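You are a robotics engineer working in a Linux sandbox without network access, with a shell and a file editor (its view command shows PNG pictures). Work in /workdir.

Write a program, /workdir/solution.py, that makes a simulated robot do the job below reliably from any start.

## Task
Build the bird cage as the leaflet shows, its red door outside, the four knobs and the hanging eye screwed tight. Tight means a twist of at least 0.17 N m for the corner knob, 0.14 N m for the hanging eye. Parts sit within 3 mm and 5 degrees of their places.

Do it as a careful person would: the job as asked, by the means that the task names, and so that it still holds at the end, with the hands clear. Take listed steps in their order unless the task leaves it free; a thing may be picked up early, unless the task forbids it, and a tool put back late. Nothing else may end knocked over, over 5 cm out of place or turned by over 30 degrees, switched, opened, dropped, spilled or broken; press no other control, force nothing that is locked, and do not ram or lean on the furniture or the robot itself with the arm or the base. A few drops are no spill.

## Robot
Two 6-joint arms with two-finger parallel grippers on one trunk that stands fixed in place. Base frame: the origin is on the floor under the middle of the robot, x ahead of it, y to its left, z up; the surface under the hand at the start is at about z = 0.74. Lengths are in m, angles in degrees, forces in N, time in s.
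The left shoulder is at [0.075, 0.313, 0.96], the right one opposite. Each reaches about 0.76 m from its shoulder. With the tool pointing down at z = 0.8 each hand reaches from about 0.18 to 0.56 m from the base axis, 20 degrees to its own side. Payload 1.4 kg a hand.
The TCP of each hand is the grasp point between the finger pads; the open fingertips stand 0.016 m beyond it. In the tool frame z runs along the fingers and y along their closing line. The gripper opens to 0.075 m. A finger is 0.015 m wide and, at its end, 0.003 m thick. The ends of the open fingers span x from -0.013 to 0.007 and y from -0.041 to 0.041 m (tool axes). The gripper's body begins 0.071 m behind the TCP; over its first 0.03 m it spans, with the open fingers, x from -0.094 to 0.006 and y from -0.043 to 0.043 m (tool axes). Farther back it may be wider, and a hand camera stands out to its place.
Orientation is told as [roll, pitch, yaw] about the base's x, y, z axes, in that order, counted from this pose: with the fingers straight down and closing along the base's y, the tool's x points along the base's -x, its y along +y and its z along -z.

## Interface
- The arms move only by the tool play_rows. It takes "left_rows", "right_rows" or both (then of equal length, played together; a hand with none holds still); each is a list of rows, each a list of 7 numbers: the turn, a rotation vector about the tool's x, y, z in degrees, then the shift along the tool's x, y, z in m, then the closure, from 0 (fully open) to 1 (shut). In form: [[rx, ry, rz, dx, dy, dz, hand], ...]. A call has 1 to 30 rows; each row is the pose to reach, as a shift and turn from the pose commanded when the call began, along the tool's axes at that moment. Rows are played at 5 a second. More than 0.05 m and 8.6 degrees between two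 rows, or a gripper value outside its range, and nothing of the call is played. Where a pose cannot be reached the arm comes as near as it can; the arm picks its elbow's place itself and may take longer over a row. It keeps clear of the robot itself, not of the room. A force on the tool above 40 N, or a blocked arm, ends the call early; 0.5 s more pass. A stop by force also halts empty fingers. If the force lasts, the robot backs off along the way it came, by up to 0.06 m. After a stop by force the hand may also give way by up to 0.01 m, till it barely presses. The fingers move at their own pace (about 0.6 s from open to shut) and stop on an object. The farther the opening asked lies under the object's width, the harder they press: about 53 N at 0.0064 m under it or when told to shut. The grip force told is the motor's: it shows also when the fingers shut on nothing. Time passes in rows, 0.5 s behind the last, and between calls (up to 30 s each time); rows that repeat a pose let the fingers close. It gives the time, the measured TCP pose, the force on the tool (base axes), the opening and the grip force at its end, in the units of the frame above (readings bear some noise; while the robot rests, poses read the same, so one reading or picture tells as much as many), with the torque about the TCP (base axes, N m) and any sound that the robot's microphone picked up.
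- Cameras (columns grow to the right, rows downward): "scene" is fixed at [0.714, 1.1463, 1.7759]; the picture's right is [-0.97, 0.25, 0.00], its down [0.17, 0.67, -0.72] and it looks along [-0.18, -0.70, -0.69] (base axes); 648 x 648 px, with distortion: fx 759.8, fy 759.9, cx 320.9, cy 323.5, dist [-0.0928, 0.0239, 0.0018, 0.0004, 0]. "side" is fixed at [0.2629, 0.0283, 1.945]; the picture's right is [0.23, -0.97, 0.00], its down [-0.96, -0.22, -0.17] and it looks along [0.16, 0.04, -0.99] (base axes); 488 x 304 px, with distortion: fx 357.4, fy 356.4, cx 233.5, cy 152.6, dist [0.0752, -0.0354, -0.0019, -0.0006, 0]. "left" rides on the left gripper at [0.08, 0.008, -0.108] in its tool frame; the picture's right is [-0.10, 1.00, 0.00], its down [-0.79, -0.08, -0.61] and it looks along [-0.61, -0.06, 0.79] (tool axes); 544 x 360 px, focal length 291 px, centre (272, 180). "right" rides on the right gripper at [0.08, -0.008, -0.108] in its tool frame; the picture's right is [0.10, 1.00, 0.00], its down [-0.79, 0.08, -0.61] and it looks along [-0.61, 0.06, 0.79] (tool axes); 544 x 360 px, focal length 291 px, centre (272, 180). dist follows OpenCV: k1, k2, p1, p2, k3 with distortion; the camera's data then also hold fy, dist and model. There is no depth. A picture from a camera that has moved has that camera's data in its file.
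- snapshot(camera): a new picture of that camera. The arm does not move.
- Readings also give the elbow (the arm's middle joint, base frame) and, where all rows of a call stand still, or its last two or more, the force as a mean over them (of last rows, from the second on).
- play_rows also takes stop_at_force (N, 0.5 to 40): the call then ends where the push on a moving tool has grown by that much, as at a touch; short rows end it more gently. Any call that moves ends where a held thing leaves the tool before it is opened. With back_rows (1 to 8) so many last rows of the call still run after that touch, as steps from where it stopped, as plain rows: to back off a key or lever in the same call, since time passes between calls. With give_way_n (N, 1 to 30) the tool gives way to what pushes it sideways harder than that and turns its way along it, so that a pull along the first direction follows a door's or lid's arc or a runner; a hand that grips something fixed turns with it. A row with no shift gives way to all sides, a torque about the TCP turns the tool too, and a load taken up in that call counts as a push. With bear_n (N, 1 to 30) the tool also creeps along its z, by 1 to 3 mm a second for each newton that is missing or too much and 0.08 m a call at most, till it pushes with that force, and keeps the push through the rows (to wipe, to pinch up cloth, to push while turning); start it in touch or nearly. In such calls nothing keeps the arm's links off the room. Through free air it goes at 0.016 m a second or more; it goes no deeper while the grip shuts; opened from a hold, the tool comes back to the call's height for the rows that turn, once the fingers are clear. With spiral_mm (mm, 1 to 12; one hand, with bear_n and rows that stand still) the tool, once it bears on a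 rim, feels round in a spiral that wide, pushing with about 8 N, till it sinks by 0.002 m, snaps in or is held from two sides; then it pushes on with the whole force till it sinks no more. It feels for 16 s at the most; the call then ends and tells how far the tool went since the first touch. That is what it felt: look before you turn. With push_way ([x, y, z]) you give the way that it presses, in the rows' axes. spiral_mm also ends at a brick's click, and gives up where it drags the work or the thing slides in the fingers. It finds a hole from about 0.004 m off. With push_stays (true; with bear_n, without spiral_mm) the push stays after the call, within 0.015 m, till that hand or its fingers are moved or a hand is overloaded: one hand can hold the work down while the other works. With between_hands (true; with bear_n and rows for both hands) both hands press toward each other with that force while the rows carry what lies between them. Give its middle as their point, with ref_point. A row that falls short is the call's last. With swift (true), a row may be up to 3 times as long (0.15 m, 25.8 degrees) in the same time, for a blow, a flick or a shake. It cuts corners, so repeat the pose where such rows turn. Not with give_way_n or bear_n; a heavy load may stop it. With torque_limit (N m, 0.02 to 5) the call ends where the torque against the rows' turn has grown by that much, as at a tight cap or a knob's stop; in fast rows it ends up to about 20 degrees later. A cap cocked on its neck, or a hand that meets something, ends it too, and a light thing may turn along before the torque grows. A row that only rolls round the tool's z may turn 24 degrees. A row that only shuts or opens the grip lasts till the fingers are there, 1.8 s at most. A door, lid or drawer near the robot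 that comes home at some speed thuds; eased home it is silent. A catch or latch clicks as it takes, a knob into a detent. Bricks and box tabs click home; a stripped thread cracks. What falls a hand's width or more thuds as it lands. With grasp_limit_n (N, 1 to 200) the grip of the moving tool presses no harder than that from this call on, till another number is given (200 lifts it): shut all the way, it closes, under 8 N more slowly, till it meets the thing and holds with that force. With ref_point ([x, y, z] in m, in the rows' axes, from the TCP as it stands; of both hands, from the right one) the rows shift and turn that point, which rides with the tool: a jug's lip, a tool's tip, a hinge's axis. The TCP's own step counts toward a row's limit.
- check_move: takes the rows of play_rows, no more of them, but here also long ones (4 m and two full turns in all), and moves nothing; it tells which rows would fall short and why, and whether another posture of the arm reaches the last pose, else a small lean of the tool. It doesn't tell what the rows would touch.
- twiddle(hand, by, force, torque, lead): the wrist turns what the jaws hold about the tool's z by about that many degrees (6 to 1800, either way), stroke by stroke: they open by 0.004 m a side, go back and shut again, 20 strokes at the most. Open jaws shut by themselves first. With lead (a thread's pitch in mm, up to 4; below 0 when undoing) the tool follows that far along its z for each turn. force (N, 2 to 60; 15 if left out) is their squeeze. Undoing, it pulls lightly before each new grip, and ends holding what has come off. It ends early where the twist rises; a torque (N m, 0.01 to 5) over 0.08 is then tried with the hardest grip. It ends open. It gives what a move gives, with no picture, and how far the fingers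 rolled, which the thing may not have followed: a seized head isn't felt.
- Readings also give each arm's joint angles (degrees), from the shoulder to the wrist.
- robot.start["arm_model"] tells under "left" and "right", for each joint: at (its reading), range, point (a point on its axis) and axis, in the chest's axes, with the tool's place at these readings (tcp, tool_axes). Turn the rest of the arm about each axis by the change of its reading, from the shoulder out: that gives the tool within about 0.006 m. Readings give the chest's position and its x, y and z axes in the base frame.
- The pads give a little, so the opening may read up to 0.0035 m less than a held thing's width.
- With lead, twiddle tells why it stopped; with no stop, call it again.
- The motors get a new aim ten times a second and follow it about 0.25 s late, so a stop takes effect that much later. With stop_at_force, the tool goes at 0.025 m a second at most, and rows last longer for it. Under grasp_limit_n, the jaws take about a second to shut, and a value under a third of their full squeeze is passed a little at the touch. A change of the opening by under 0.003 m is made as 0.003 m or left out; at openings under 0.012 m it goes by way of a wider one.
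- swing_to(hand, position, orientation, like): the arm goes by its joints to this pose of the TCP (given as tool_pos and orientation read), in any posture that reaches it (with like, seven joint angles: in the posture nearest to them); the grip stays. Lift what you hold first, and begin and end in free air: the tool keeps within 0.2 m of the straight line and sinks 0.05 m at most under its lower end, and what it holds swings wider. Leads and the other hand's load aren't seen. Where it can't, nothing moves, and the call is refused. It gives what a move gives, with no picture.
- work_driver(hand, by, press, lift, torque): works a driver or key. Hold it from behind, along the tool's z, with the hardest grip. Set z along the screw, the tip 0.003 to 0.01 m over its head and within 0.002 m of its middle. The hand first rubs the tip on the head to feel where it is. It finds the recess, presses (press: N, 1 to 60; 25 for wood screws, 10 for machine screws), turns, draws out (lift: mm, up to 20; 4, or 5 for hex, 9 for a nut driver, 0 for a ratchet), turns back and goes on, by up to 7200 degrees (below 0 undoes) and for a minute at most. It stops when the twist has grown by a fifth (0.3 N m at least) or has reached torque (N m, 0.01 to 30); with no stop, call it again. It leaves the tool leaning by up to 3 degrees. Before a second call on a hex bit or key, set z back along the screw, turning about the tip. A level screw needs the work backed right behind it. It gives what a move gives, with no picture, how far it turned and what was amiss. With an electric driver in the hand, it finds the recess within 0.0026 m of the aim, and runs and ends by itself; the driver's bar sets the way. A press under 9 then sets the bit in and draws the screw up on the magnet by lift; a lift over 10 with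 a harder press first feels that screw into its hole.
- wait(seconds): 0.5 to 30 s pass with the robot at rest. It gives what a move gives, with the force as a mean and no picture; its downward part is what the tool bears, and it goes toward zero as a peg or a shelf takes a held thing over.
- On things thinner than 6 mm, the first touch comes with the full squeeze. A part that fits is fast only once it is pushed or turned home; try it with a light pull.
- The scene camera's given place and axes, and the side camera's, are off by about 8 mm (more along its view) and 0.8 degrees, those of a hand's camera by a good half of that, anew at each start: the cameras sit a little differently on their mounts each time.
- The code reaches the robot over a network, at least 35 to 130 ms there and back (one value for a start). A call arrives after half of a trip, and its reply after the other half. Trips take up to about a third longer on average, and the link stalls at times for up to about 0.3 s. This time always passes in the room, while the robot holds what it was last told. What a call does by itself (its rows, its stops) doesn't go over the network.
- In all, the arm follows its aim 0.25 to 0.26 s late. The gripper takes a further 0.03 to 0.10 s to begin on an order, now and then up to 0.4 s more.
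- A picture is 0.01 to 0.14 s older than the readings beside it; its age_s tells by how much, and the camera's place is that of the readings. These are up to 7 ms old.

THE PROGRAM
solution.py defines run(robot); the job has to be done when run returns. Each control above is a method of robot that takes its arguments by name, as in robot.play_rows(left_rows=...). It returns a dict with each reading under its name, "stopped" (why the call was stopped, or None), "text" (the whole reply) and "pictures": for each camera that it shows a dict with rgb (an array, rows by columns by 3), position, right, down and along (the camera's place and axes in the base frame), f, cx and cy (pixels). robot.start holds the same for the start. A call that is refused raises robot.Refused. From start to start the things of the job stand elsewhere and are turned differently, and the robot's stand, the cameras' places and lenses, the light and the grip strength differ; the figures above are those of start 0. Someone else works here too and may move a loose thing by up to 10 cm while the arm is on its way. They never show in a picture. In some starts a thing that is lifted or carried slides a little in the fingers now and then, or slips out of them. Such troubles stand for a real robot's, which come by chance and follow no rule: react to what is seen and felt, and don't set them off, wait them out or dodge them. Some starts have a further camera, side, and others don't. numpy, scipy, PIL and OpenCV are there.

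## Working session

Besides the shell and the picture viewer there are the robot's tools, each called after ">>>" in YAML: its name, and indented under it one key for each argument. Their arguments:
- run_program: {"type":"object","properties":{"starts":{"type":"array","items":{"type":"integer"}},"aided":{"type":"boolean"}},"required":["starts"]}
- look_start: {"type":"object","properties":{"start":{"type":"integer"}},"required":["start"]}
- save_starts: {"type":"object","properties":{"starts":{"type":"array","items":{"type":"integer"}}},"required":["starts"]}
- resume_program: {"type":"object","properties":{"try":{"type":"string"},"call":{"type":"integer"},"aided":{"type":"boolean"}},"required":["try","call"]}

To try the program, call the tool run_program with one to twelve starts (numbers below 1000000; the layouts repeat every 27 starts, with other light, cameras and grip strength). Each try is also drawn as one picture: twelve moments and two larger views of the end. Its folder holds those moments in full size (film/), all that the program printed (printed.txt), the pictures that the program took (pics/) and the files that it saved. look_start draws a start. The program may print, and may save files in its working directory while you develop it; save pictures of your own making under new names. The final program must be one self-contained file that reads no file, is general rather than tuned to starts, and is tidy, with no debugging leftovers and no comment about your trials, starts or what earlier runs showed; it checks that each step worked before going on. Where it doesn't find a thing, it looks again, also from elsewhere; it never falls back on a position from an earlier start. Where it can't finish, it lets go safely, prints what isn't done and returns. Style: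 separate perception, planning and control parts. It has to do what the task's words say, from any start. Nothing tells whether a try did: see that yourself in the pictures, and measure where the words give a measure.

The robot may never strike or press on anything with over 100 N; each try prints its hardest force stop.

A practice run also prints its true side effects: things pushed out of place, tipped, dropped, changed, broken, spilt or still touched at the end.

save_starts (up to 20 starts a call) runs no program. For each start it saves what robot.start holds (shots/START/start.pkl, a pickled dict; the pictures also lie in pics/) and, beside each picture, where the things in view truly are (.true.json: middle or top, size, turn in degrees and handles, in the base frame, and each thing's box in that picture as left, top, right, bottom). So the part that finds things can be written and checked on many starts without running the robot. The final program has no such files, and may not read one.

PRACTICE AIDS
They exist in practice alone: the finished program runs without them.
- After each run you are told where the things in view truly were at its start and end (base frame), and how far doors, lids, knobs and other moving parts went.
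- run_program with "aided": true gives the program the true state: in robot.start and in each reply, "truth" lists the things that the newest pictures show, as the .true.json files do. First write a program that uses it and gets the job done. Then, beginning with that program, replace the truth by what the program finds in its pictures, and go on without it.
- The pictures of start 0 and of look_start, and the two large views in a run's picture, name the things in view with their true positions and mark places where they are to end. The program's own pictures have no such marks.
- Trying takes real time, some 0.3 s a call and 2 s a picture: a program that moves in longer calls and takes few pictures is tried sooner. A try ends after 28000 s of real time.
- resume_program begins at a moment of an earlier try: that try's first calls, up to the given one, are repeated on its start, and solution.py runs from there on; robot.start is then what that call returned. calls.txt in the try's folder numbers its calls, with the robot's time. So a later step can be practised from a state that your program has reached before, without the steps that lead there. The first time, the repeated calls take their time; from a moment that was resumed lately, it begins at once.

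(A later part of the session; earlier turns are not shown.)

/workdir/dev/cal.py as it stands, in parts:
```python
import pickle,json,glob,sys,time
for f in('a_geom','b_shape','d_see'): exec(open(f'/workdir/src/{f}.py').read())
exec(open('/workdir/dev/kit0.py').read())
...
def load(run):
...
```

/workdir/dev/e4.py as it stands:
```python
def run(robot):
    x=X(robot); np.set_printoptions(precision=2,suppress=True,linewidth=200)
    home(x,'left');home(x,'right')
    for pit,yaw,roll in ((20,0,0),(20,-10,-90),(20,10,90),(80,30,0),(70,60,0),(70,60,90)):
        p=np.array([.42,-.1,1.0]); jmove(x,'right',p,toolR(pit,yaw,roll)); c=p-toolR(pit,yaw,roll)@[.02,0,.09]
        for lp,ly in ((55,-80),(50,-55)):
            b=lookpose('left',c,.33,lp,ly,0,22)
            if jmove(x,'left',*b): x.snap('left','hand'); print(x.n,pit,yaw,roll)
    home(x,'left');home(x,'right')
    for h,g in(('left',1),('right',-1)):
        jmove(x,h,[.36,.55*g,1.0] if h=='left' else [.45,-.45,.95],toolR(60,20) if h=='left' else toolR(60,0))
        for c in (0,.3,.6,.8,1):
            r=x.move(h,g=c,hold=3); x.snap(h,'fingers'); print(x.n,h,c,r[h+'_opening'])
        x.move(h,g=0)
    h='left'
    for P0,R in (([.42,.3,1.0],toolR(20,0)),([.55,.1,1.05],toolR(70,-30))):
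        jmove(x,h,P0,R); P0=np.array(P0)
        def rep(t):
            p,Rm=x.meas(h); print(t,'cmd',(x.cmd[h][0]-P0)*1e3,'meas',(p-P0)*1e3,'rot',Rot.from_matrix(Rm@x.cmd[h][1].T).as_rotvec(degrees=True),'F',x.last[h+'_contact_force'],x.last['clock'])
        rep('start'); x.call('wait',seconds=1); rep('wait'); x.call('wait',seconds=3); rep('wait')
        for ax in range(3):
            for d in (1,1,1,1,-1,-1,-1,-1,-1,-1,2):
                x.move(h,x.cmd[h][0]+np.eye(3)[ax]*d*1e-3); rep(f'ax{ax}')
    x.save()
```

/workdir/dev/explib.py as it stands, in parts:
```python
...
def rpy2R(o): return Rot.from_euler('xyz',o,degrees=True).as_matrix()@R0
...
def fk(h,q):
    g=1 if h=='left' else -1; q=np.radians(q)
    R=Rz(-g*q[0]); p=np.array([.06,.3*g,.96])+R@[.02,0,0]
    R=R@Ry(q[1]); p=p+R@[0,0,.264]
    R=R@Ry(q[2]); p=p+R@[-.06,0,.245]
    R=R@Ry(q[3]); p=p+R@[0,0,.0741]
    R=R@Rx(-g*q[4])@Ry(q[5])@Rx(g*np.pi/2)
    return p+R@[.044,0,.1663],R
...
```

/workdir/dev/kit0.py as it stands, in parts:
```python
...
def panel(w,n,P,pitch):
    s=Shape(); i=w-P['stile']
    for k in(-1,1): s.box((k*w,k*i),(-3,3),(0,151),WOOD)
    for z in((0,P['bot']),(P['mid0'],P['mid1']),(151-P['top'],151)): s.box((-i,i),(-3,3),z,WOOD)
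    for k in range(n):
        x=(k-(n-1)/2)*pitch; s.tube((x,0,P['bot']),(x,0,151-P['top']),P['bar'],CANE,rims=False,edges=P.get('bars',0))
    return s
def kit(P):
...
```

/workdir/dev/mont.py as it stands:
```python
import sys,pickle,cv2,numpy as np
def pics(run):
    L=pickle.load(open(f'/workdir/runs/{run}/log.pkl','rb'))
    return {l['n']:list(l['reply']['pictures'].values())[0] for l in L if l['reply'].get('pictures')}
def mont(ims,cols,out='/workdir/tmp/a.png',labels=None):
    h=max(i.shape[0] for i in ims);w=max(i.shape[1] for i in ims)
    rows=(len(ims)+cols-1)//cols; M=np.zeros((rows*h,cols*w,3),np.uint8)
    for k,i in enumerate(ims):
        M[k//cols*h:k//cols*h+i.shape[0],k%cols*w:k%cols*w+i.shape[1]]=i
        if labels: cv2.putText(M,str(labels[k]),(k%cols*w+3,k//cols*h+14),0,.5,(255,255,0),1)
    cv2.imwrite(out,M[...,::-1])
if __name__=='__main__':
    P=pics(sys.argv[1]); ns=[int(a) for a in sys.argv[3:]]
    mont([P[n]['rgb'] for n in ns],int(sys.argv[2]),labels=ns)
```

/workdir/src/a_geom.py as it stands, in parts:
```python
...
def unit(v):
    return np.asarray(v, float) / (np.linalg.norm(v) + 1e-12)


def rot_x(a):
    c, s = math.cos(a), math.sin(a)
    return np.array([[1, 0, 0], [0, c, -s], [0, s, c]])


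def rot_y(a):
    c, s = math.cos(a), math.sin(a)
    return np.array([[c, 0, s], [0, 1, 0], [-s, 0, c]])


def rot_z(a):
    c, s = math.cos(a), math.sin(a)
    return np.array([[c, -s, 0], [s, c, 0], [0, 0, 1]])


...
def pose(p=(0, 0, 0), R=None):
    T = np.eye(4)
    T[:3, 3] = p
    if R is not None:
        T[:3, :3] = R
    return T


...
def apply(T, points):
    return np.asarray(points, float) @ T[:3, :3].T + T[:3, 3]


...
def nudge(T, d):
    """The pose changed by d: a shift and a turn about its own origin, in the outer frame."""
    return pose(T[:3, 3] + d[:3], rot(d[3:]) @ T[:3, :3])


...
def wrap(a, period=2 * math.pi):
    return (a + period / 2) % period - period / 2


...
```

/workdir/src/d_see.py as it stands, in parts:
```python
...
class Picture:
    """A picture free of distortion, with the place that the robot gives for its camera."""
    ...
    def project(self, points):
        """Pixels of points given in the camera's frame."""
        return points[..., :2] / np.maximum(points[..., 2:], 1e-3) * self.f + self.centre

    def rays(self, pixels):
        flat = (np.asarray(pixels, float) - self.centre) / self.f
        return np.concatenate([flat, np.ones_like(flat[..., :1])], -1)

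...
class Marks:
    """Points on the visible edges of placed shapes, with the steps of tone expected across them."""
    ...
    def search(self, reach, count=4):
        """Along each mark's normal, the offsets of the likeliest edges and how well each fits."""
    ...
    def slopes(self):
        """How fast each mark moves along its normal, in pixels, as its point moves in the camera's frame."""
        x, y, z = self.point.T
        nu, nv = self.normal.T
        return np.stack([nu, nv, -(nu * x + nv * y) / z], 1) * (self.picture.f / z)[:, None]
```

>>> run_program:
  starts: [6]

```text
start 6: the program ran to its end; ended at 152 s after 130 calls; force stops 0; side effects: none; picture: runs/006_start6/film.png
truly, at the start (base frame, m): cage base middle [0.609, -0.054, 0.838], turned 84.0 degrees; cage floor insert middle [0.409, -0.299, 0.753], turned -103.0 degrees; short cage panel middle [0.45, 0.23, 0.823], turned -90.0 degrees; short cage panel middle [0.51, 0.23, 0.823], turned -90.0 degrees; doorway cage panel middle [0.565, 0.23, 0.823], turned -90.0 degrees; long cage panel middle [0.63, 0.23, 0.823], turned -90.0 degrees; cage door middle [0.469, 0.458, 0.745], turned -175.0 degrees; corner post middle [0.38, 0.315, 0.828], turned -90.0 degrees; corner post middle [0.38, 0.258, 0.828], turned -90.0 degrees; corner post middle [0.38, 0.201, 0.828], turned -90.0 degrees; corner post middle [0.38, 0.144, 0.828], turned -90.0 degrees; perch middle [0.43, 0.378, 0.787], turned -90.0 degrees; seed cup middle [0.325, -0.459, 0.755], turned -92.0 degrees; perch middle [0.51, 0.378, 0.787], turned -90.0 degrees; seed cup middle [0.456, -0.581, 0.755], turned 12.0 degrees; cage roof middle [0.617, -0.36, 0.771], turned -105.0 degrees
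truly, at the end (base frame, m): cage base middle [0.609, -0.054, 0.838], turned 84.0 degrees; cage floor insert middle [0.409, -0.299, 0.753], turned -103.0 degrees; short cage panel middle [0.45, 0.23, 0.823], turned -90.0 degrees; short cage panel middle [0.51, 0.23, 0.823], turned -90.0 degrees; doorway cage panel middle [0.565, 0.23, 0.823], turned -90.0 degrees; long cage panel middle [0.63, 0.23, 0.823], turned -90.0 degrees; cage door middle [0.469, 0.458, 0.745], turned -175.0 degrees; corner post middle [0.38, 0.315, 0.828], turned -90.0 degrees; corner post middle [0.38, 0.258, 0.828], turned -90.0 degrees; corner post middle [0.38, 0.201, 0.828], turned -90.0 degrees; corner post middle [0.38, 0.144, 0.828], turned -90.0 degrees; perch middle [0.43, 0.378, 0.787], turned -90.0 degrees; seed cup middle [0.325, -0.459, 0.755], turned -92.0 degrees; perch middle [0.51, 0.378, 0.787], turned -90.0 degrees; seed cup middle [0.456, -0.581, 0.755], turned 12.0 degrees; cage roof middle [0.617, -0.36, 0.771], turned -105.0 degrees
F [-2.2, 0.9, -0.7] 129.4
ax0 cmd [2. 0. 0.] meas [3.8 2.6 0.1] rot [-0.09  0.05  0.62] F [-0.3, 1.1, 1.0] 130.2
ax0 cmd [1. 0. 0.] meas [3.2 1.7 0. ] rot [-0.09  0.05  0.52] F [0.7, 0.1, 0.2] 131.1
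ax0 cmd [0. 0. 0.] meas [3.2 1.6 0.1] rot [-0.09  0.05  0.52] F [2.0, -0.8, 0.9] 131.9
ax0 cmd [-1.  0.  0.] meas [ 2.1  0.8 -1.7] rot [0.03 0.33 0.32] F [2.1, -0.4, 1.9] 132.7
ax0 cmd [-2.  0.  0.] meas [ 1.2  1.1 -2.9] rot [0.05 0.43 0.33] F [4.5, -1.3, 0.4] 133.6
ax0 cmd [0. 0. 0.] meas [ 1.3  1.2 -3.1] rot [0.05 0.43 0.33] F [1.1, -1.8, 0.2] 134.3
ax1 cmd [0. 1. 0.] meas [ 1.7  1.9 -3.2] rot [0.05 0.43 0.33] F [1.7, -0.5, 0.0] 135.2
ax1 cmd [0. 2. 0.] meas [ 1.7  2.  -3.2] rot [0.05 0.43 0.33] F [2.2, -0.6, 0.0] 135.9
ax1 cmd [0. 3. 0.] meas [ 2.2  3.1 -2.7] rot [0.05 0.43 0.43] F [2.9, -1.4, 1.2] 136.8
ax1 cmd [0. 4. 0.] meas [ 2.1  3.1 -2.8] rot [0.05 0.43 0.23] F [3.6, -1.9, -0.1] 137.6
ax1 cmd [0. 3. 0.] meas [ 1.5  2.  -2.9] rot [0.05 0.43 0.23] F [2.7, -1.2, 0.9] 138.4
ax1 cmd [0. 2. 0.] meas [ 1.2  1.3 -3. ] rot [0.08 0.42 0.22] F [0.7, -0.6, -0.1] 139.2
ax1 cmd [0. 1. 0.] meas [ 1.1  0.9 -3. ] rot [0.08 0.42 0.22] F [-0.2, 0.6, -0.1] 140.0
ax1 cmd [0. 0. 0.] meas [ 1.1  0.7 -3. ] rot [0.08 0.42 0.12] F [1.1, 0.9, 0.0] 140.8
ax1 cmd [ 0. -1.  0.] meas [ 0.5 -0.3 -3. ] rot [0.08 0.42 0.12] F [0.0, 0.6, -0.8] 141.6
ax1 cmd [ 0. -2.  0.] meas [ 0.1 -1.1 -3. ] rot [ 0.08  0.42 -0.08] F [0.4, 0.6, -0.6] 142.4
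ax1 cmd [0. 0. 0.] meas [ 0.7 -0.2 -3.1] rot [0.08 0.42 0.02] F [0.6, -0.2, -0.4] 143.2
ax2 cmd [0. 0. 1.] meas [ 0.7 -0.3 -3. ] rot [0.08 0.42 0.02] F [-0.7, 0.3, -1.1] 144.0
ax2 cmd [0. 0. 2.] meas [ 0.7 -0.3 -3. ] rot [0.08 0.42 0.02] F [-0.8, 0.2, -2.1] 144.8
ax2 cmd [0. 0. 3.] meas [ 0.7 -0.3 -2.9] rot [0.08 0.42 0.02] F [0.5, 0.4, -1.5] 145.6
ax2 cmd [0. 0. 4.] meas [ 0.3 -0.4 -2.3] rot [0.13 0.5  0.02] F [-0.7, 0.0, -2.6] 146.4
ax2 cmd [0. 0. 3.] meas [ 0.3 -0.4 -2.5] rot [0.13 0.5  0.02] F [0.4, -0.2, -0.7] 147.2
ax2 cmd [0. 0. 2.] meas [ 0.3 -0.4 -2.5] rot [0.13 0.5  0.02] F [0.5, -0.9, -0.3] 148.0
ax2 cmd [0. 0. 1.] meas [ 0.1 -0.9 -2.5] rot [0.13 0.5  0.02] F [1.2, 0.2, 0.8] 148.8
ax2 cmd [0. 0. 0.] meas [ 0.2 -1.4 -2.3] rot [ 0.13  0.5  -0.08] F [1.3, 0.2, 0.4] 149.7
ax2 cmd [ 0.  0. -1.] meas [ 0.3 -1.2 -2.3] rot [ 0.13  0.5  -0.08] F [1.9, -0.1, 1.0] 150.5
ax2 cmd [ 0.  0. -2.] meas [ 0.2 -0.9 -2.7] rot [ 0.08  0.42 -0.08] F [2.2, -0.2, 0.1] 151.3
ax2 cmd [0. 0. 0.] meas [ 0.2 -0.7 -2.6] rot [ 0.08  0.42 -0.08] F [2.4, -0.3, 0.7] 152.1
```

```bash
cd /workdir/dev; head -62 ../runs/006_start6/printed.txt | cut -c1-100; python3 -c "
from mont import *
P=pics('006_start6');ns=list(P)
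print(ns)
ns=ns[:12:2]
mont([(255*(P[n]['rgb'][:300]/255.)**.55).astype('uint8') for n in ns],3,labels=ns)"
```

```text
5 20 0 0
7 20 0 0
10 20 -10 -90
12 20 -10 -90
15 20 10 90
17 20 10 90
20 80 30 0
22 80 30 0
25 70 60 0
27 70 60 0
30 70 60 90
32 70 60 90
37 left 0 0.075
39 left 0.3 0.0529
41 left 0.6 0.03
43 left 0.8 0.015
45 left 1 0.0
49 right 0 0.075
51 right 0.3 0.0529
53 right 0.6 0.03
55 right 0.8 0.015
57 right 1 0.0
start cmd [-0.  0.  0.] meas [ 0.6 -0.7  3.1] rot [-0.38 -0.5  -0.34] F [-2.7, 0.2, -1.7] 85.5
wait cmd [-0.  0.  0.] meas [ 0.6 -0.7  3.1] rot [-0.38 -0.5  -0.34] F [-2.7, 0.2, -1.4] 87.1
wait cmd [-0.  0.  0.] meas [ 0.7 -0.7  3.2] rot [-0.38 -0.6  -0.34] F [-3.1, 1.3, -0.8] 90.7
ax0 cmd [1. 0. 0.] meas [ 0.9 -0.5  2.2] rot [-0.38 -0.4  -0.34] F [-2.2, -0.2, -0.8] 91.5
ax0 cmd [2. 0. 0.] meas [ 1.5 -0.5  1.6] rot [-0.38 -0.3  -0.34] F [-6.4, 0.9, -3.1] 92.3
ax0 cmd [3. 0. 0.] meas [1.5 0.  1.5] rot [-0.38 -0.3  -0.24] F [-3.5, 0.3, -2.4] 93.2
ax0 cmd [4. 0. 0.] meas [ 1.7 -0.1  0.9] rot [-0.38 -0.2  -0.34] F [-3.0, 0.6, -1.2] 94.0
ax0 cmd [3. 0. 0.] meas [ 1.7 -0.2  1. ] rot [-0.38 -0.2  -0.34] F [-1.1, 0.3, 0.4] 94.8
ax0 cmd [2. 0. 0.] meas [ 1.6 -0.4  1.1] rot [-0.38 -0.3  -0.34] F [0.2, 0.3, 0.8] 95.6
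ax0 cmd [1. 0. 0.] meas [ 1.6 -0.6  1.2] rot [-0.38 -0.2  -0.34] F [1.9, 0.5, 0.1] 96.4
ax0 cmd [-0.  0.  0.] meas [ 1.5 -0.1  1. ] rot [-0.38 -0.2  -0.24] F [3.0, 0.5, 1.9] 97.2
ax0 cmd [-1.  0.  0.] meas [ 0.2  0.4 -0.5] rot [-0.38  0.1  -0.24] F [2.3, 0.5, 1.9] 98.0
ax0 cmd [-2.  0.  0.] meas [-1.5  0.  -3.2] rot [-0.38  0.4  -0.24] F [3.5, 0.4, 1.0] 98.8
ax0 cmd [-0.  0.  0.] meas [-1.4  0.4 -3.3] rot [-0.38  0.5  -0.24] F [-0.7, 0.0, -1.0] 99.6
ax1 cmd [-0.  1.  0.] meas [-1.2  0.6 -3.2] rot [-0.38  0.5  -0.24] F [-0.3, 0.1, -0.9] 100.4
ax1 cmd [-0.  2.  0.] meas [-1.2  1.1 -3.1] rot [-0.38  0.5  -0.14] F [0.0, -0.7, -0.9] 101.2
ax1 cmd [-0.  3.  0.] meas [-0.9  1.9 -2.8] rot [-0.38  0.3  -0.04] F [5.4, 0.0, 2.7] 102.1
ax1 cmd [-0.  4.  0.] meas [-0.7  1.8 -2.9] rot [-0.38  0.3  -0.04] F [-0.4, 0.0, -1.0] 102.9
ax1 cmd [-0.  3.  0.] meas [-0.6  1.8 -2.9] rot [-0.38  0.3  -0.04] F [-0.2, -0.9, -0.8] 103.7
ax1 cmd [-0.  2.  0.] meas [-0.7  1.4 -2.9] rot [-0.38  0.3  -0.04] F [0.3, -1.0, -0.2] 104.5
ax1 cmd [-0.  1.  0.] meas [-0.7  0.6 -2.8] rot [-0.38  0.3  -0.14] F [-0.3, 0.3, 0.0] 105.3
ax1 cmd [-0.  0.  0.] meas [-0.7  0.2 -2.8] rot [-0.38  0.3  -0.24] F [-0.6, 0.4, -0.4] 106.1
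ax1 cmd [-0. -1.  0.] meas [-0.7 -0.1 -2.8] rot [-0.38  0.3  -0.24] F [0.8, 0.6, 0.6] 106.9
ax1 cmd [-0. -2.  0.] meas [-0.8 -0.8 -2.7] rot [-0.38  0.3  -0.24] F [0.6, 1.4, 0.1] 107.7
ax1 cmd [-0.  0.  0.] meas [-0.6  0.2 -2.8] rot [-0.38  0.3  -0.04] F [-1.0, -0.3, -0.5] 108.5
ax2 cmd [-0.  0.  1.] meas [-0.6  0.  -2.7] rot [-0.38  0.3  -0.14] F [-0.9, -1.0, -0.5] 109.3
ax2 cmd [-0.  0.  2.] meas [-0.5  0.  -2.3] rot [-0.38  0.3  -0.14] F [-0.6, -0.4, -1.8] 110.1
ax2 cmd [-0.  0.  3.] meas [-0.5  0.1 -1.9] rot [-0.38  0.2  -0.14] F [-1.8, 0.0, -2.3] 110.9
ax2 cmd [-0.  0.  4.] meas [-0.7  0.3  0.7] rot [-0.19  0.2  -0.17] F [-3.9, 1.3, -2.5] 111.8
ax2 cmd [-0.  0.  3.] meas [-0.6  0.4  0.7] rot [-0.19  0.2  -0.07] F [-2.7, -0.2, -1.8] 112.6
ax2 cmd [-0.  0.  2.] meas [-0.6  0.4  0.7] rot [-0.19  0.2  -0.07] F [-0.7, 0.1, -0.5] 113.4
ax2 cmd [-0.  0.  1.] meas [-0.2  0.7  0.7] rot [-0.19  0.1  -0.07] F [0.1, 0.5, 1.6] 114.2
ax2 cmd [-0.  0. -0.] meas [0.1 0.7 0.5] rot [-0.19  0.1  -0.07] F [-0.6, 0.6, 1.0] 115.0
ax2 cmd [-0.  0. -1.] meas [ 0.1  0.7 -0.3] rot [-0.19  0.1  -0.07] F [2.5, -0.3, 2.1] 115.8
ax2 cmd [-0.  0. -2.] meas [ 0.3  0.8 -1. ] rot [-0.19  0.   -0.07] F [1.6, 0.1, 2.4] 116.6
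ax2 cmd [-0.  0. -0.] meas [ 0.2  0.  -0.7] rot [-0.19  0.   -0.17] F [-0.6, -0.4, -0.1] 117.4
start cmd [0. 0. 0.] meas [0.9 3.8 5.2] rot [-0.28 -0.42  0.61] F [-0.8, 0.2, 1.7] 120.2
wait cmd [0. 0. 0.] meas [0.8 3.8 5. ] rot [-0.28 -0.42  0.51] F [0.4, 0.5, 1.8] 121.8
wait cmd [0. 0. 0.] meas [0.8 3.8 4.7] rot [-0.23 -0.33  0.51] F [0.3, 0.2, 1.4] 125.4
ax0 cmd [1. 0. 0.] meas [0.9 3.9 4.3] rot [-0.23 -0.33  0.61] F [-1.9, 1.1, 0.7] 126.2
[5, 7, 10, 12, 15, 17, 20, 22, 25, 27, 30, 32, 37, 39, 41, 43, 45, 49, 51, 53, 55, 57]
```

View /workdir/tmp/a.png

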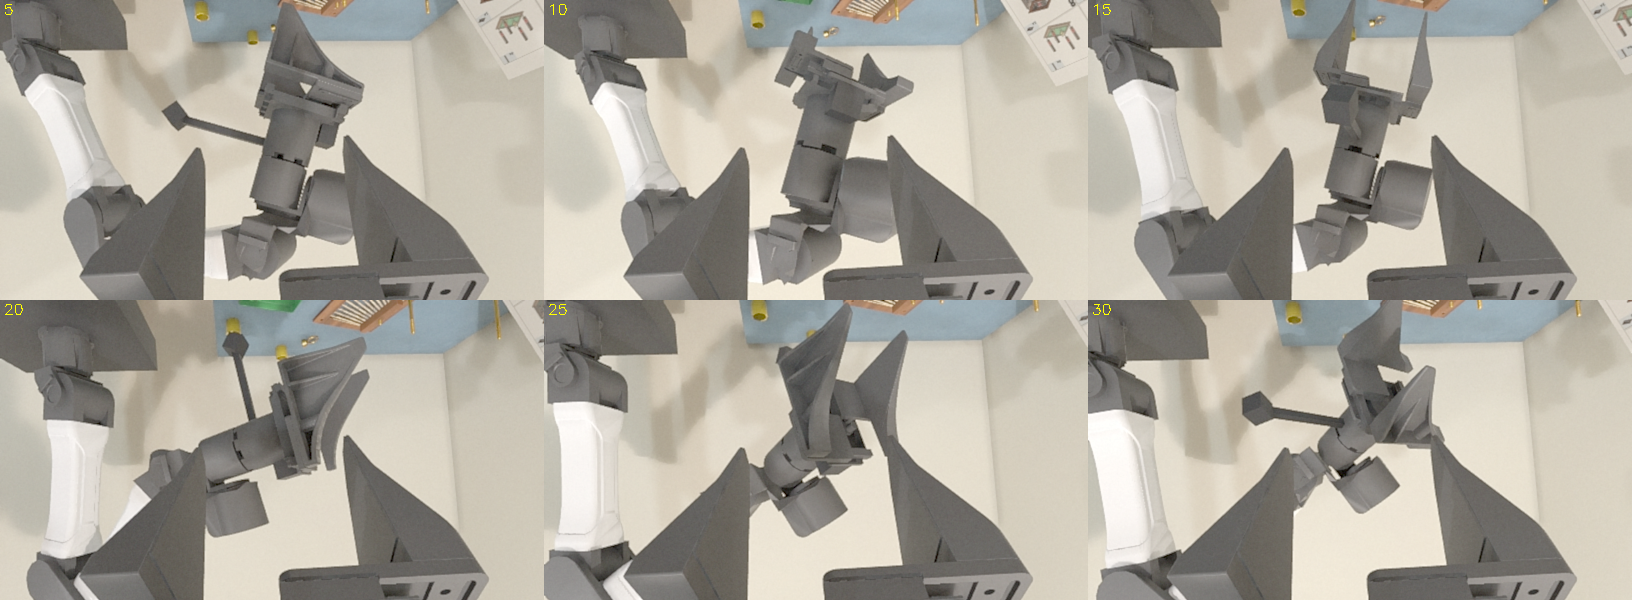

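```bash
cd /workdir
cd dev; python3 -c "
from mont import *
P=pics('006_start6')
ns=(37,41,45,49)
mont([cv2.resize((255*(P[n]['rgb'][120:]/255.)**.5).astype('uint8'),None,fx=1.5,fy=1.5,interpolation=cv2.INTER_CUBIC) for n in ns],2,labels=ns)
mont([cv2.resize((255*(P[n]['rgb'][v:v+230,u:u+230]/255.)**.5).astype('uint8'),None,fx=2.3,fy=2.3,interpolation=cv2.INTER_CUBIC) for n,u,v in ((5,150,0),(15,170,0),(20,170,20))],3,'/workdir/tmp/b.png')"
```

```text
(no output)
```

View /workdir/tmp/a.png

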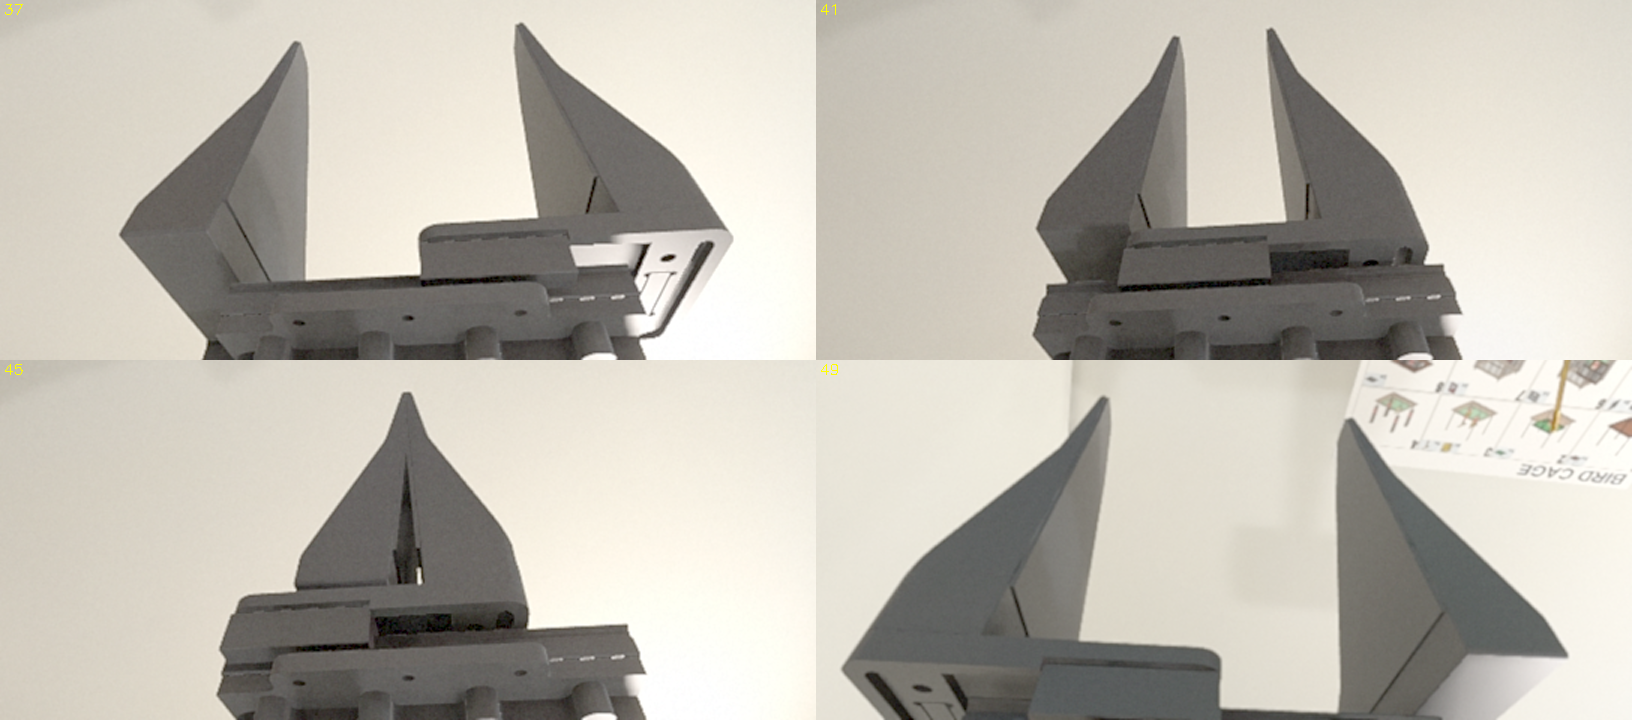

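View /workdir/tmp/b.png

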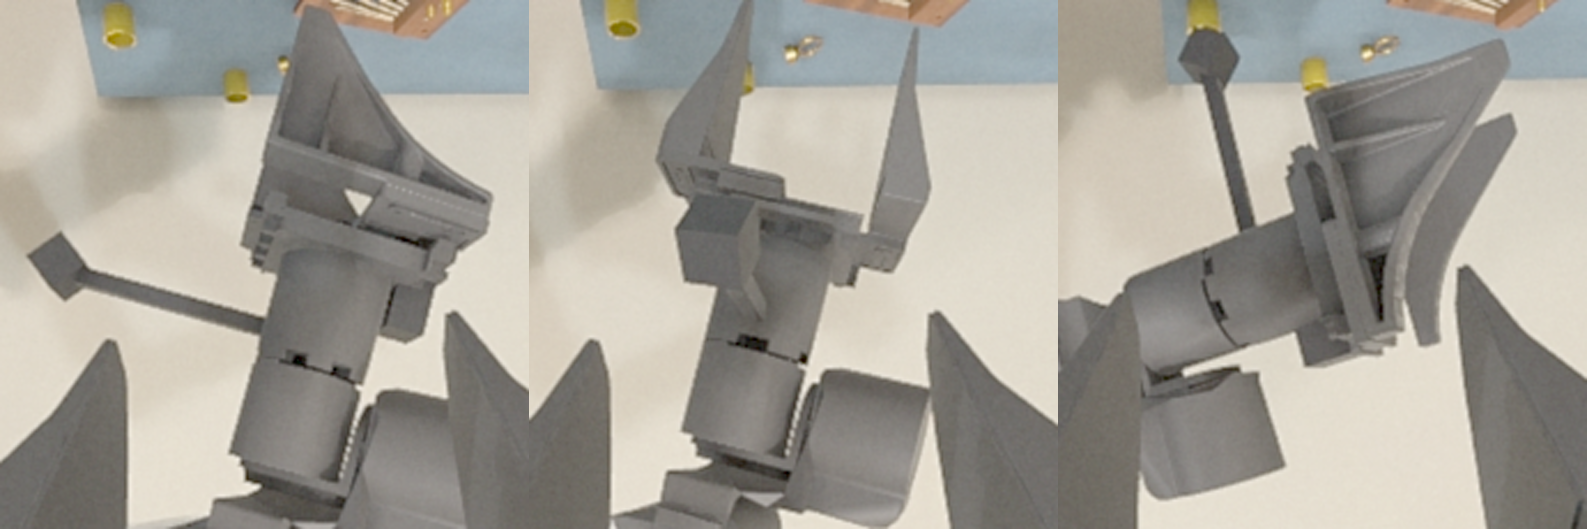

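```bash
cd /workdir/dev; cat > fing.py <<'E'
from cal import *
import explib as E
np.set_printoptions(precision=2,suppress=True,linewidth=200)
def mount_of(pic,read,h): return inv(pose(read[h+'_tool_pos'],E.rpy2R(read[h+'_orientation'])))@pic.given
# nominal mounts
NOM={}
for h in HANDS:
    Ms=[]
    for s in range(40):
        d=pickle.load(open(f'../shots/{s}/start.pkl','rb')); p=Picture(d['pictures'][h]); Ms.append(mount_of(p,d,h))
    G=np.array([gap(m,Ms[0]) for m in Ms]); NOM[h]=nudge(Ms[0],G.mean(0))
    if __name__=='__main__': print(h,NOM[h][:3,3]*1e3,G.std(0)*[1e3,1e3,1e3,57,57,57],(NOM[h][:3,:3]*100), set(pickle.load(open(f'../shots/{s}/start.pkl','rb'))['pictures'][h]['f'] for s in range(40)))
pics=load('006_start6')
def tri(h,a,b,oa,ob,side):
    p=pics[37];M=NOM[h];A=[];B=[]
    for uv,o in((a,oa),(b,ob)):
        r=unit(M[:3,:3]@p.rays(np.array([uv[0]/1.5-.17,uv[1]/1.5+120-.17])));c=M[:3,3]-side*o/2*EY
        Q=np.eye(3)-np.outer(r,r);A.append(Q);B.append(Q@c)
    return np.linalg.lstsq(np.vstack(A),np.concatenate(B),rcond=None)[0]*1e3
if __name__=='__main__':
  for a,b,s in(((297,42),(360,37),-1),((121,234),(221,228),-1),((208,232),(313,226),-1),((135,210),(231,203),-1),((520,23),(455,29),1),((557,66),(481,72),1),((682,163),(577,170),1),((732,236),(612,246),1)):
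    print(tri('left',a,b,.075,.03,s))
E
python3 fing.py
```

```text
left [  79.65    7.76 -108.69] [0.58 0.61 0.19 0.06 0.06 0.06] [[ -9.75 -78.7  -60.92]
 [ 99.52  -7.71  -5.96]
 [ -0.01 -61.21  79.07]] {290.7}
right [  79.86   -7.66 -108.27] [0.77 0.49 0.42 0.06 0.06 0.06] [[  9.74 -78.7  -60.92]
 [ 99.52   7.7    5.97]
 [ -0.01 -61.21  79.08]] {290.7}
[ 2.74 -1.48 23.39]
[  2.96 -25.05 -52.74]
[  4.2   -4.31 -54.48]
[  3.69 -24.51 -46.9 ]
[ 1.85  1.84 24.88]
[ 1.75  7.35 -1.79]
[  3.22  22.96 -43.3 ]
[  0.87  24.71 -60.34]
```

```bash
cd /workdir/dev; cat > fing2.py <<'E'
from fing import *
Z=np.array([16,13,8,0,-10,-20,-30,-42.])
# outer front edge x,y ; inner back edge x,y ; tip
tp=np.r_[np.full(8,3.5),[2.5,3,4.5,6,10,14,18,22],[-6,-8,-10,-14,-20,-28,-38,-55],np.zeros(8)]
def wire(tp,op):
    A=[];B=[];S=[]
    for s in(-1,1):
        o=np.stack([tp[:8],s*(tp[8:16]+op*500),Z],1)*MM; i=np.stack([tp[16:24],s*(tp[24:32]+op*500),Z],1)*MM
        A+=list(o[:-1]);B+=list(o[1:]);S+=[s]*7
        if op>.025: A+=list(i[:-1]);B+=list(i[1:]);S+=[-s]*7
        A+=[np.array([tp[0],s*op*500,16])*MM];B+=[o[0]];S+=[0]
    A,B,S=map(np.array,(A,B,S)); n=np.maximum(2,(np.linalg.norm((A-B)[:,2:],axis=1)*0+6).astype(int))
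    k=np.repeat(np.arange(len(A)),n); f=(np.arange(len(k))%6+.5)/6
    return A[k]+(B-A)[k]*f[:,None],(B-A)[k],S[k]
def marks(pic,M,tp,op):
    Pt,run,S=wire(tp,op); m=Marks.__new__(Marks); m.picture=pic; m.point=apply(inv(M),Pt); m.pixel=pic.project(m.point)
    al=pic.project(apply(inv(M),Pt+1e-3*run))-m.pixel; al/=np.linalg.norm(al,axis=1,keepdims=True); m.normal=al[:,::-1]*(1,-1)
    fl=np.where(S==0,-np.sign(m.normal[:,1]),np.sign(m.normal[:,0])*S); m.normal*=fl[:,None]; m.Pt=Pt
    m.agreement=lambda row,seen: np.tanh(np.maximum(seen[:,0],0)/.4)
    return m
data=[]
for h,ns in(('left',(37,39,41,43,45)),('right',(49,51,53,55,57))):
    for n in ns:
        p=pics[n];p.free[:]=1;data.append((p,('6',h),p.read[h+'_opening']))
Ms={k:NOM[k[1]].copy() for _,k,_ in data}
def solve(data,Ms,tp,stages,freetp):
    keys=list(Ms)
    for reach,s in stages:
        n=32+6*len(keys);H=np.zeros((n,n));b=np.zeros(n)
        H[:32,:32]=np.diag(np.r_[np.full(8,1/9),np.full(16,1/100),np.full(8,1/.3)])*(1 if freetp else 1e9); b[24:32]=-tp[24:32]/.3*freetp
        D=np.diff(np.eye(8),2,axis=0)
        for o,wt in((0,20),(24,20)): H[o:o+8,o:o+8]+=wt*D.T@D; b[o:o+8]-=wt*D.T@D@tp[o:o+8]*freetp
        for j,k in enumerate(keys):
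            I=np.diag([1/.005**2]*3+[1/.008**2]*3);H[32+6*j:38+6*j,32+6*j:38+6*j]=I;b[32+6*j:38+6*j]=-I@gap(Ms[k],NOM[k[1]])
        blocks=[]
        for p,k,op in data:
            M=Ms[k];m=marks(p,M,tp,op);m.search(reach,3);g=m.slopes()@M[:3,:3].T
            J=np.zeros((len(g),n));j=32+6*keys.index(k);J[:,j:j+6]=-np.hstack([g,np.cross(m.Pt-M[:3,3],g)])
            if freetp:
              for i in range(32): J[:,i]=((wire(tp+np.eye(32)[i],op)[0]-m.Pt)*g).sum(1)
            blocks.append((m,J))
        d=np.zeros(n)
        for sg in(3*s,2*s,s,s,s):
            H2=H.copy();b2=b.copy();rr=[]
            for m,J in blocks:
                r=m.offsets-(J@d)[:,None];w=m.fits/(1+(r/sg)**2)**2;k=w.argmax(1);i=np.arange(len(k));w=w[i,k]
                H2+=J.T@(J*w[:,None])/sg**2;b2+=J.T@(w*m.offsets[i,k])/sg**2;rr.append(w.mean())
            d=np.linalg.solve(H2,b2)
        tp=tp+d[:32]
        for j,k in enumerate(keys): Ms[k]=nudge(Ms[k],d[32+6*j:38+6*j])
    return tp,np.array(rr)
tp,rr=solve(data,Ms,tp,[(20,5),(12,3),(8,2),(5,1),(3,.5),(3,.4),(3,.4)],True)
print(tp.reshape(4,8),rr)
for k in Ms: g=gap(Ms[k],NOM[k[1]]);print(k,g[:3]*1e3,g[3:]/DEG)
G=[];D2=[]
for s in range(40):
    d=pickle.load(open(f'../shots/{s}/start.pkl','rb'))
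    for h in HANDS:
        p=Picture(d['pictures'][h]);M={(s,h):NOM[h].copy()};_,rr=solve([(p,(s,h),.075)],M,tp,[(25,6),(15,4),(8,2),(4,1),(3,.4)],False)
        g=gap(M[s,h],NOM[h]);G.append(np.r_[g[:3]*1e3,g[3:]/DEG,rr])
G=np.array(G);print(np.sort(G[:,6]));ok=G[:,6]>.4
for i in(0,1): print(G[i::2][ok[i::2]].mean(0),G[i::2][ok[i::2]].std(0))
print(np.abs(G[ok]).max(0))
pickle.dump((Z,tp,NOM),open('../tmp/finger.pkl','wb'))
E
python3 fing2.py
```

```text
[[  4.72   4.56   4.5    4.51   4.6    4.76   4.84   4.88]
 [  2.5    3.29   4.21   5.65   7.39  11.36  15.55  20.6 ]
 [ -7.28  -9.62 -14.32 -21.72 -30.08 -39.02 -46.67 -55.37]
 [  0.2    0.15   0.14   0.35   0.9    1.48   1.81   1.89]] [0.82 0.78 0.79 0.87 0.05 0.8  0.78 0.77 0.88 0.03]
('6', 'left') [ 1.72 -0.36 -7.09] [-0.09 -0.08 -0.26]
('6', 'right') [-2.08 -1.95  7.59] [-0.09 -0.05 -0.32]
[0.31 0.31 0.35 0.35 0.36 0.4  0.41 0.41 0.41 0.42 0.42 0.43 0.46 0.47 0.48 0.49 0.49 0.49 0.49 0.5  0.51 0.51 0.52 0.52 0.52 0.52 0.52 0.53 0.53 0.54 0.54 0.54 0.54 0.54 0.55 0.55 0.55 0.56 0.56
 0.56 0.56 0.56 0.56 0.56 0.56 0.57 0.57 0.57 0.58 0.58 0.58 0.58 0.58 0.58 0.59 0.59 0.59 0.59 0.6  0.6  0.6  0.6  0.6  0.61 0.61 0.62 0.62 0.62 0.62 0.62 0.62 0.62 0.63 0.63 0.64 0.64 0.64 0.65
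 0.65 0.65]
[-0.91 -0.07  2.78  0.12 -0.2   0.    0.53] [3.43 2.83 4.15 0.23 0.24 0.25 0.06]
[-2.14 -0.23  2.29 -0.09 -0.26  0.07  0.58] [3.16 3.05 4.65 0.24 0.23 0.23 0.05]
[ 9.15  7.69 11.8   0.66  0.93  0.66  0.65]
```

```bash
cd /workdir
cd src; cat > c_arm.py <<'E'

# ---------------------------------------------------------------------------- geometry: the arms

LIMITS = np.array([[-148, 173], [-88, 118], [2, 175], [-88, 88], [2, 178], [-118, 118]]) * DEG
UPPER_ARM, FOREARM, WRIST_LINK = 0.264, np.array([-0.06, 0, 0.245]), 0.0741
WRIST_TO_TCP = np.array([0.044, 0, 0.1663])
TOOL_DOWN = np.diag([-1.0, 1.0, -1.0])
FULL_OPENING = 0.075
# A finger's profile in mm: z, x of the straight edge, x of the flared edge, thickness, pad's setback.
FINGER = np.array([
    (13.8, 6.6, -5.4, 2.5, 0.2), (10.8, 6.5, -7.7, 3.3, 0.15), (5.8, 6.4, -12.4, 4.2, 0.15), (-2.2, 6.4, -19.8, 5.65, 0.35),
    (-12.2, 6.5, -28.2, 7.4, 0.9), (-22.2, 6.7, -37.1, 11.4, 1.5), (-32.2, 6.7, -44.8, 15.55, 1.8),
    (-44.2, 6.8, -53.5, 20.6, 1.9), (-56.0, 6.8, -88.0, 24.0, 1.9)])


def tool_axes(pitch, yaw, roll=0.0):
    """The tool leaning by pitch from straight down toward the heading yaw, rolled about its fingers."""
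    return rot_z(yaw) @ rot_y(-pitch) @ TOOL_DOWN @ rot_z(roll)


def turns(axis, angles):
    """Rotation matrices about a coordinate axis, one for each angle."""
    R, i, j = np.zeros((len(angles), 3, 3)), (axis + 1) % 3, (axis + 2) % 3
    R[:, axis, axis], R[:, i, i], R[:, j, j] = 1, np.cos(angles), np.cos(angles)
    R[:, j, i], R[:, i, j] = np.sin(angles), -np.sin(angles)
    return R


def chain(a, b, radius, count):
    return [(*p, radius) for p in np.linspace(a, b, count)]


class Kinematics:
    """One arm's joints, and its links as balls."""

    def __init__(self, hand):
        self.side = 1 if hand == "left" else -1
        self.shoulder = np.array([0.06, 0.3 * self.side, 0.96])
        self.mount = pose((0.0797, 0.0077 * self.side, -0.1085), Rotation.from_matrix([
            (-0.0975 * self.side, -0.787, -0.6092), (0.9952, -0.077 * self.side, -0.0597 * self.side),
            (0, -0.6121, 0.7907)]).as_matrix())
        body = [(x, y, -84, 20) for x in (-77, -44, -11) for y in (-27, 0, 27)] + [(-44, 0, z, 31) for z in (-118, -145, -172)]
        body += [(-82, 0, -110, 16), (88, 8 * self.side, -118, 19)] + chain((-8, 0, -121), (70, 7 * self.side, -119), 7, 8)
        links = [(1, chain((0, 0, 60), (0, 0, 264), 47, 5)), (2, chain((-45, 0, 30), (-60, 0, 215), 38, 6)),
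                 (3, [(0, -12, 0, 36), (0, 12, 0, 36), (-52, 0, 30, 26), (-60, 0, 72, 36)]), (6, body)]
        self.link = np.concatenate([np.full(len(balls), link) for link, balls in links])
        self.balls = np.vstack([balls for _, balls in links]) * MM
        finger = []
        for z in (12.8, 9.5, 5.8, 1.5, -4, -11, -20, -31, -44, -57):
            front, back, thick = (np.interp(-z, -FINGER[:, 0], FINGER[:, k]) for k in (1, 2, 3))
            count = int((front - back) / max(thick, 5)) + 1
            finger += chain((front - thick / 2, thick / 2, z), (back + thick / 2, thick / 2, z), thick / 2, count)
        self.finger = np.array(finger + [(-6, 12, -72, 13), (-44, 12, -72, 13), (-80, 12, -72, 13)]) * MM

    def frames(self, q):
        """For rows of joint angles, the axes and origins of the six links and the tool."""
        q = np.atleast_2d(q)
        R = [turns(2, -self.side * q[:, 0])]
        p = [np.tile(self.shoulder, (len(q), 1))]
        for k, offset in ((1, (0.02, 0, 0)), (2, (0, 0, UPPER_ARM)), (3, FOREARM)):
            p.append(p[-1] + R[-1] @ offset)
            R.append(R[-1] @ turns(1, q[:, k]))
        p += [p[-1] + R[-1][:, :, 2] * WRIST_LINK] * 2
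        R.append(R[-1] @ turns(0, -self.side * q[:, 4]))
        R.append(R[-1] @ turns(1, q[:, 5]))
        R.append(R[-1] @ rot_x(self.side * math.pi / 2))
        p.append(p[-1] + R[-1] @ WRIST_TO_TCP)
        return np.stack(R, 1), np.stack(p, 1)

    def forward(self, q):
        R, p = self.frames(q)
        return pose(p[0, 6], R[0, 6])

    def jacobian(self, q):
        """The tool's shift and turn for each joint's turn."""
        R, p = (a[0] for a in self.frames(q))
        axes = np.array([-self.side * EZ, R[1, :, 1], R[2, :, 1], R[3, :, 1], -self.side * R[4, :, 0], R[5, :, 1]])
        return np.vstack([np.cross(axes, p[6] - p[:6]).T, axes.T])

    def inverse(self, T):
        """Joint angles for a pose of the tool or a stack of them; nan where the arm is too short."""
        stack = T.reshape(-1, 4, 4)
        wrist = stack[:, :3, 3] - stack[:, :3, :3] @ WRIST_TO_TCP - self.shoulder
        heading = np.arctan2(wrist[:, 1], wrist[:, 0])
        R = turns(2, -heading) @ stack[:, :3, :3]
        sway = np.arccos(np.clip(-self.side * R[:, 1, 2], -1, 1))
        lean = wrap(np.arctan2(R[:, 0, 2], R[:, 2, 2]) - 2.2) + 2.2
        rest = turns(0, self.side * sway) @ turns(1, -lean) @ R @ rot_x(-self.side * math.pi / 2)
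        out = np.hypot(wrist[:, 0], wrist[:, 1]) - 0.02 - WRIST_LINK * np.sin(lean)
        up, fore = wrist[:, 2] - WRIST_LINK * np.cos(lean), np.linalg.norm(FOREARM)
        cos = (out ** 2 + up ** 2 - UPPER_ARM ** 2 - fore ** 2) / (2 * UPPER_ARM * fore)
        bend = np.where(np.abs(cos) <= 1, np.arccos(np.clip(cos, -1, 1)), np.nan)
        shoulder = np.arctan2(out, up) - np.arctan2(fore * np.sin(bend), UPPER_ARM + fore * np.cos(bend))
        elbow = bend + math.atan2(-FOREARM[0], FOREARM[2])
        q = np.stack([-self.side * heading, shoulder, elbow, lean - shoulder - elbow, sway,
                      np.arctan2(rest[:, 0, 2], rest[:, 0, 0])], 1)
        return q if T.ndim == 3 else q[0]

    def fingers(self, opening):
        one = self.finger + (0, opening / 2, 0, 0)
        return np.vstack([one, one * (1, -1, 1, 1)])

    def body(self, q, opening, extra=np.zeros((0, 4))):
        """The centres and radii of the balls of the links, the fingers and extra balls on the tool."""
        R, p = self.frames(q)
        balls = np.vstack([self.balls, self.fingers(opening), extra])
        link = np.concatenate([self.link, np.full(len(balls) - len(self.link), 6)])
        centres = np.empty((len(R), len(balls), 3))
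        for k in (1, 2, 3, 6):
            centres[:, link == k] = balls[link == k, :3] @ R[:, k].transpose(0, 2, 1) + p[:, k, None]
        return centres, balls[:, 3]


def joint_room(q):
    """How far joint angles are from their stops and from a stretched elbow; negative when out of reach."""
    room = np.minimum(q - LIMITS[:, 0], LIMITS[:, 1] - q).min(-1)
    return np.nan_to_num(np.minimum(room, (q[..., 2] - 22 * DEG) / 2), nan=-1.0)

E
cd ../dev; sed -i "s/for f in('a_geom','b_shape','d_see')/for f in('a_geom','b_shape','c_arm','d_see')/" cal.py; cat > t.py <<'E'
from cal import *
import explib as E
pics=load('006_start6');KI={h:Kinematics(h) for h in HANDS};ims=[]
def over(pic,C,read,hs,k=1):
    im=(255*(pic.rgb/255.)**.55).astype('uint8');im=cv2.resize(im,None,fx=k,fy=k,interpolation=cv2.INTER_CUBIC);m=np.zeros(im.shape[:2],'uint8')
    for h in hs:
        q=np.array(read[h+'_joint angles'])[[0,1,3,4,5,6]]*DEG
        c,r=KI[h].body(q,read[h+'_opening']);c=apply(inv(C),c[0])
        for p,rr in zip(c,r):
            if p[2]>.03: cv2.circle(m,tuple((pic.project(p)*k*16).astype(int)),int(16*k*rr*pic.f/p[2]*(np.linalg.norm(p)/p[2])**.5),1,-1,8,4)
    im[cv2.morphologyEx(m,cv2.MORPH_GRADIENT,np.ones((2,2),'uint8'))>0]=(255,0,0);return im
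K=kit(P)
for n in(5,15,20,30): ims.append(over(pics[n],pics[n].given,pics[n].read,['right'])[:300])
for s in(1,10):
    d=pickle.load(open(f'../shots/{s}/start.pkl','rb'));p=Picture(d['pictures']['scene']);im=over(p,p.given,d,HANDS)
    for z in(.9,.86):
        pts=np.array([(-.12,-.4,z),(.14,-.4,z),(.14,.4,z),(-.12,.4,z)]);cv2.polylines(im,[p.project(apply(inv(p.given),pts)).astype(int)],True,(0,255,0))
    for x in(-.04,.04): cv2.polylines(im,[p.project(apply(inv(p.given),[(x,0,.9),(x,0,1.4)])).astype(int)],False,(0,255,0))
    ims.append(im[:540,104:])
mont([np.vstack(ims[:2]),np.vstack(ims[2:4]),ims[4]],3)
q=np.array([10,20,80,30,70,40])*DEG
for h in HANDS: T=KI[h].forward(q);print(E.fk(h,q/DEG)[0],T[:3,3],KI[h].inverse(T)/DEG,np.abs(np.array([gap(KI[h].forward(q+1e-6*e),T)/1e-6 for e in np.eye(6)]).T-KI[h].jacobian(q)).max(),len(KI[h].body(q,.03)[1]))
E
python3 t.py
```

```text
[0.54715799 0.12935852 1.05694154] [0.54715799 0.12935852 1.05694154] [10. 20. 80. 30. 70. 40.] 2.4372773599345976e-07 125
[ 0.54715799 -0.12935852  1.05694154] [ 0.54715799 -0.12935852  1.05694154] [10. 20. 80. 30. 70. 40.] 2.4372773599345976e-07 125
```

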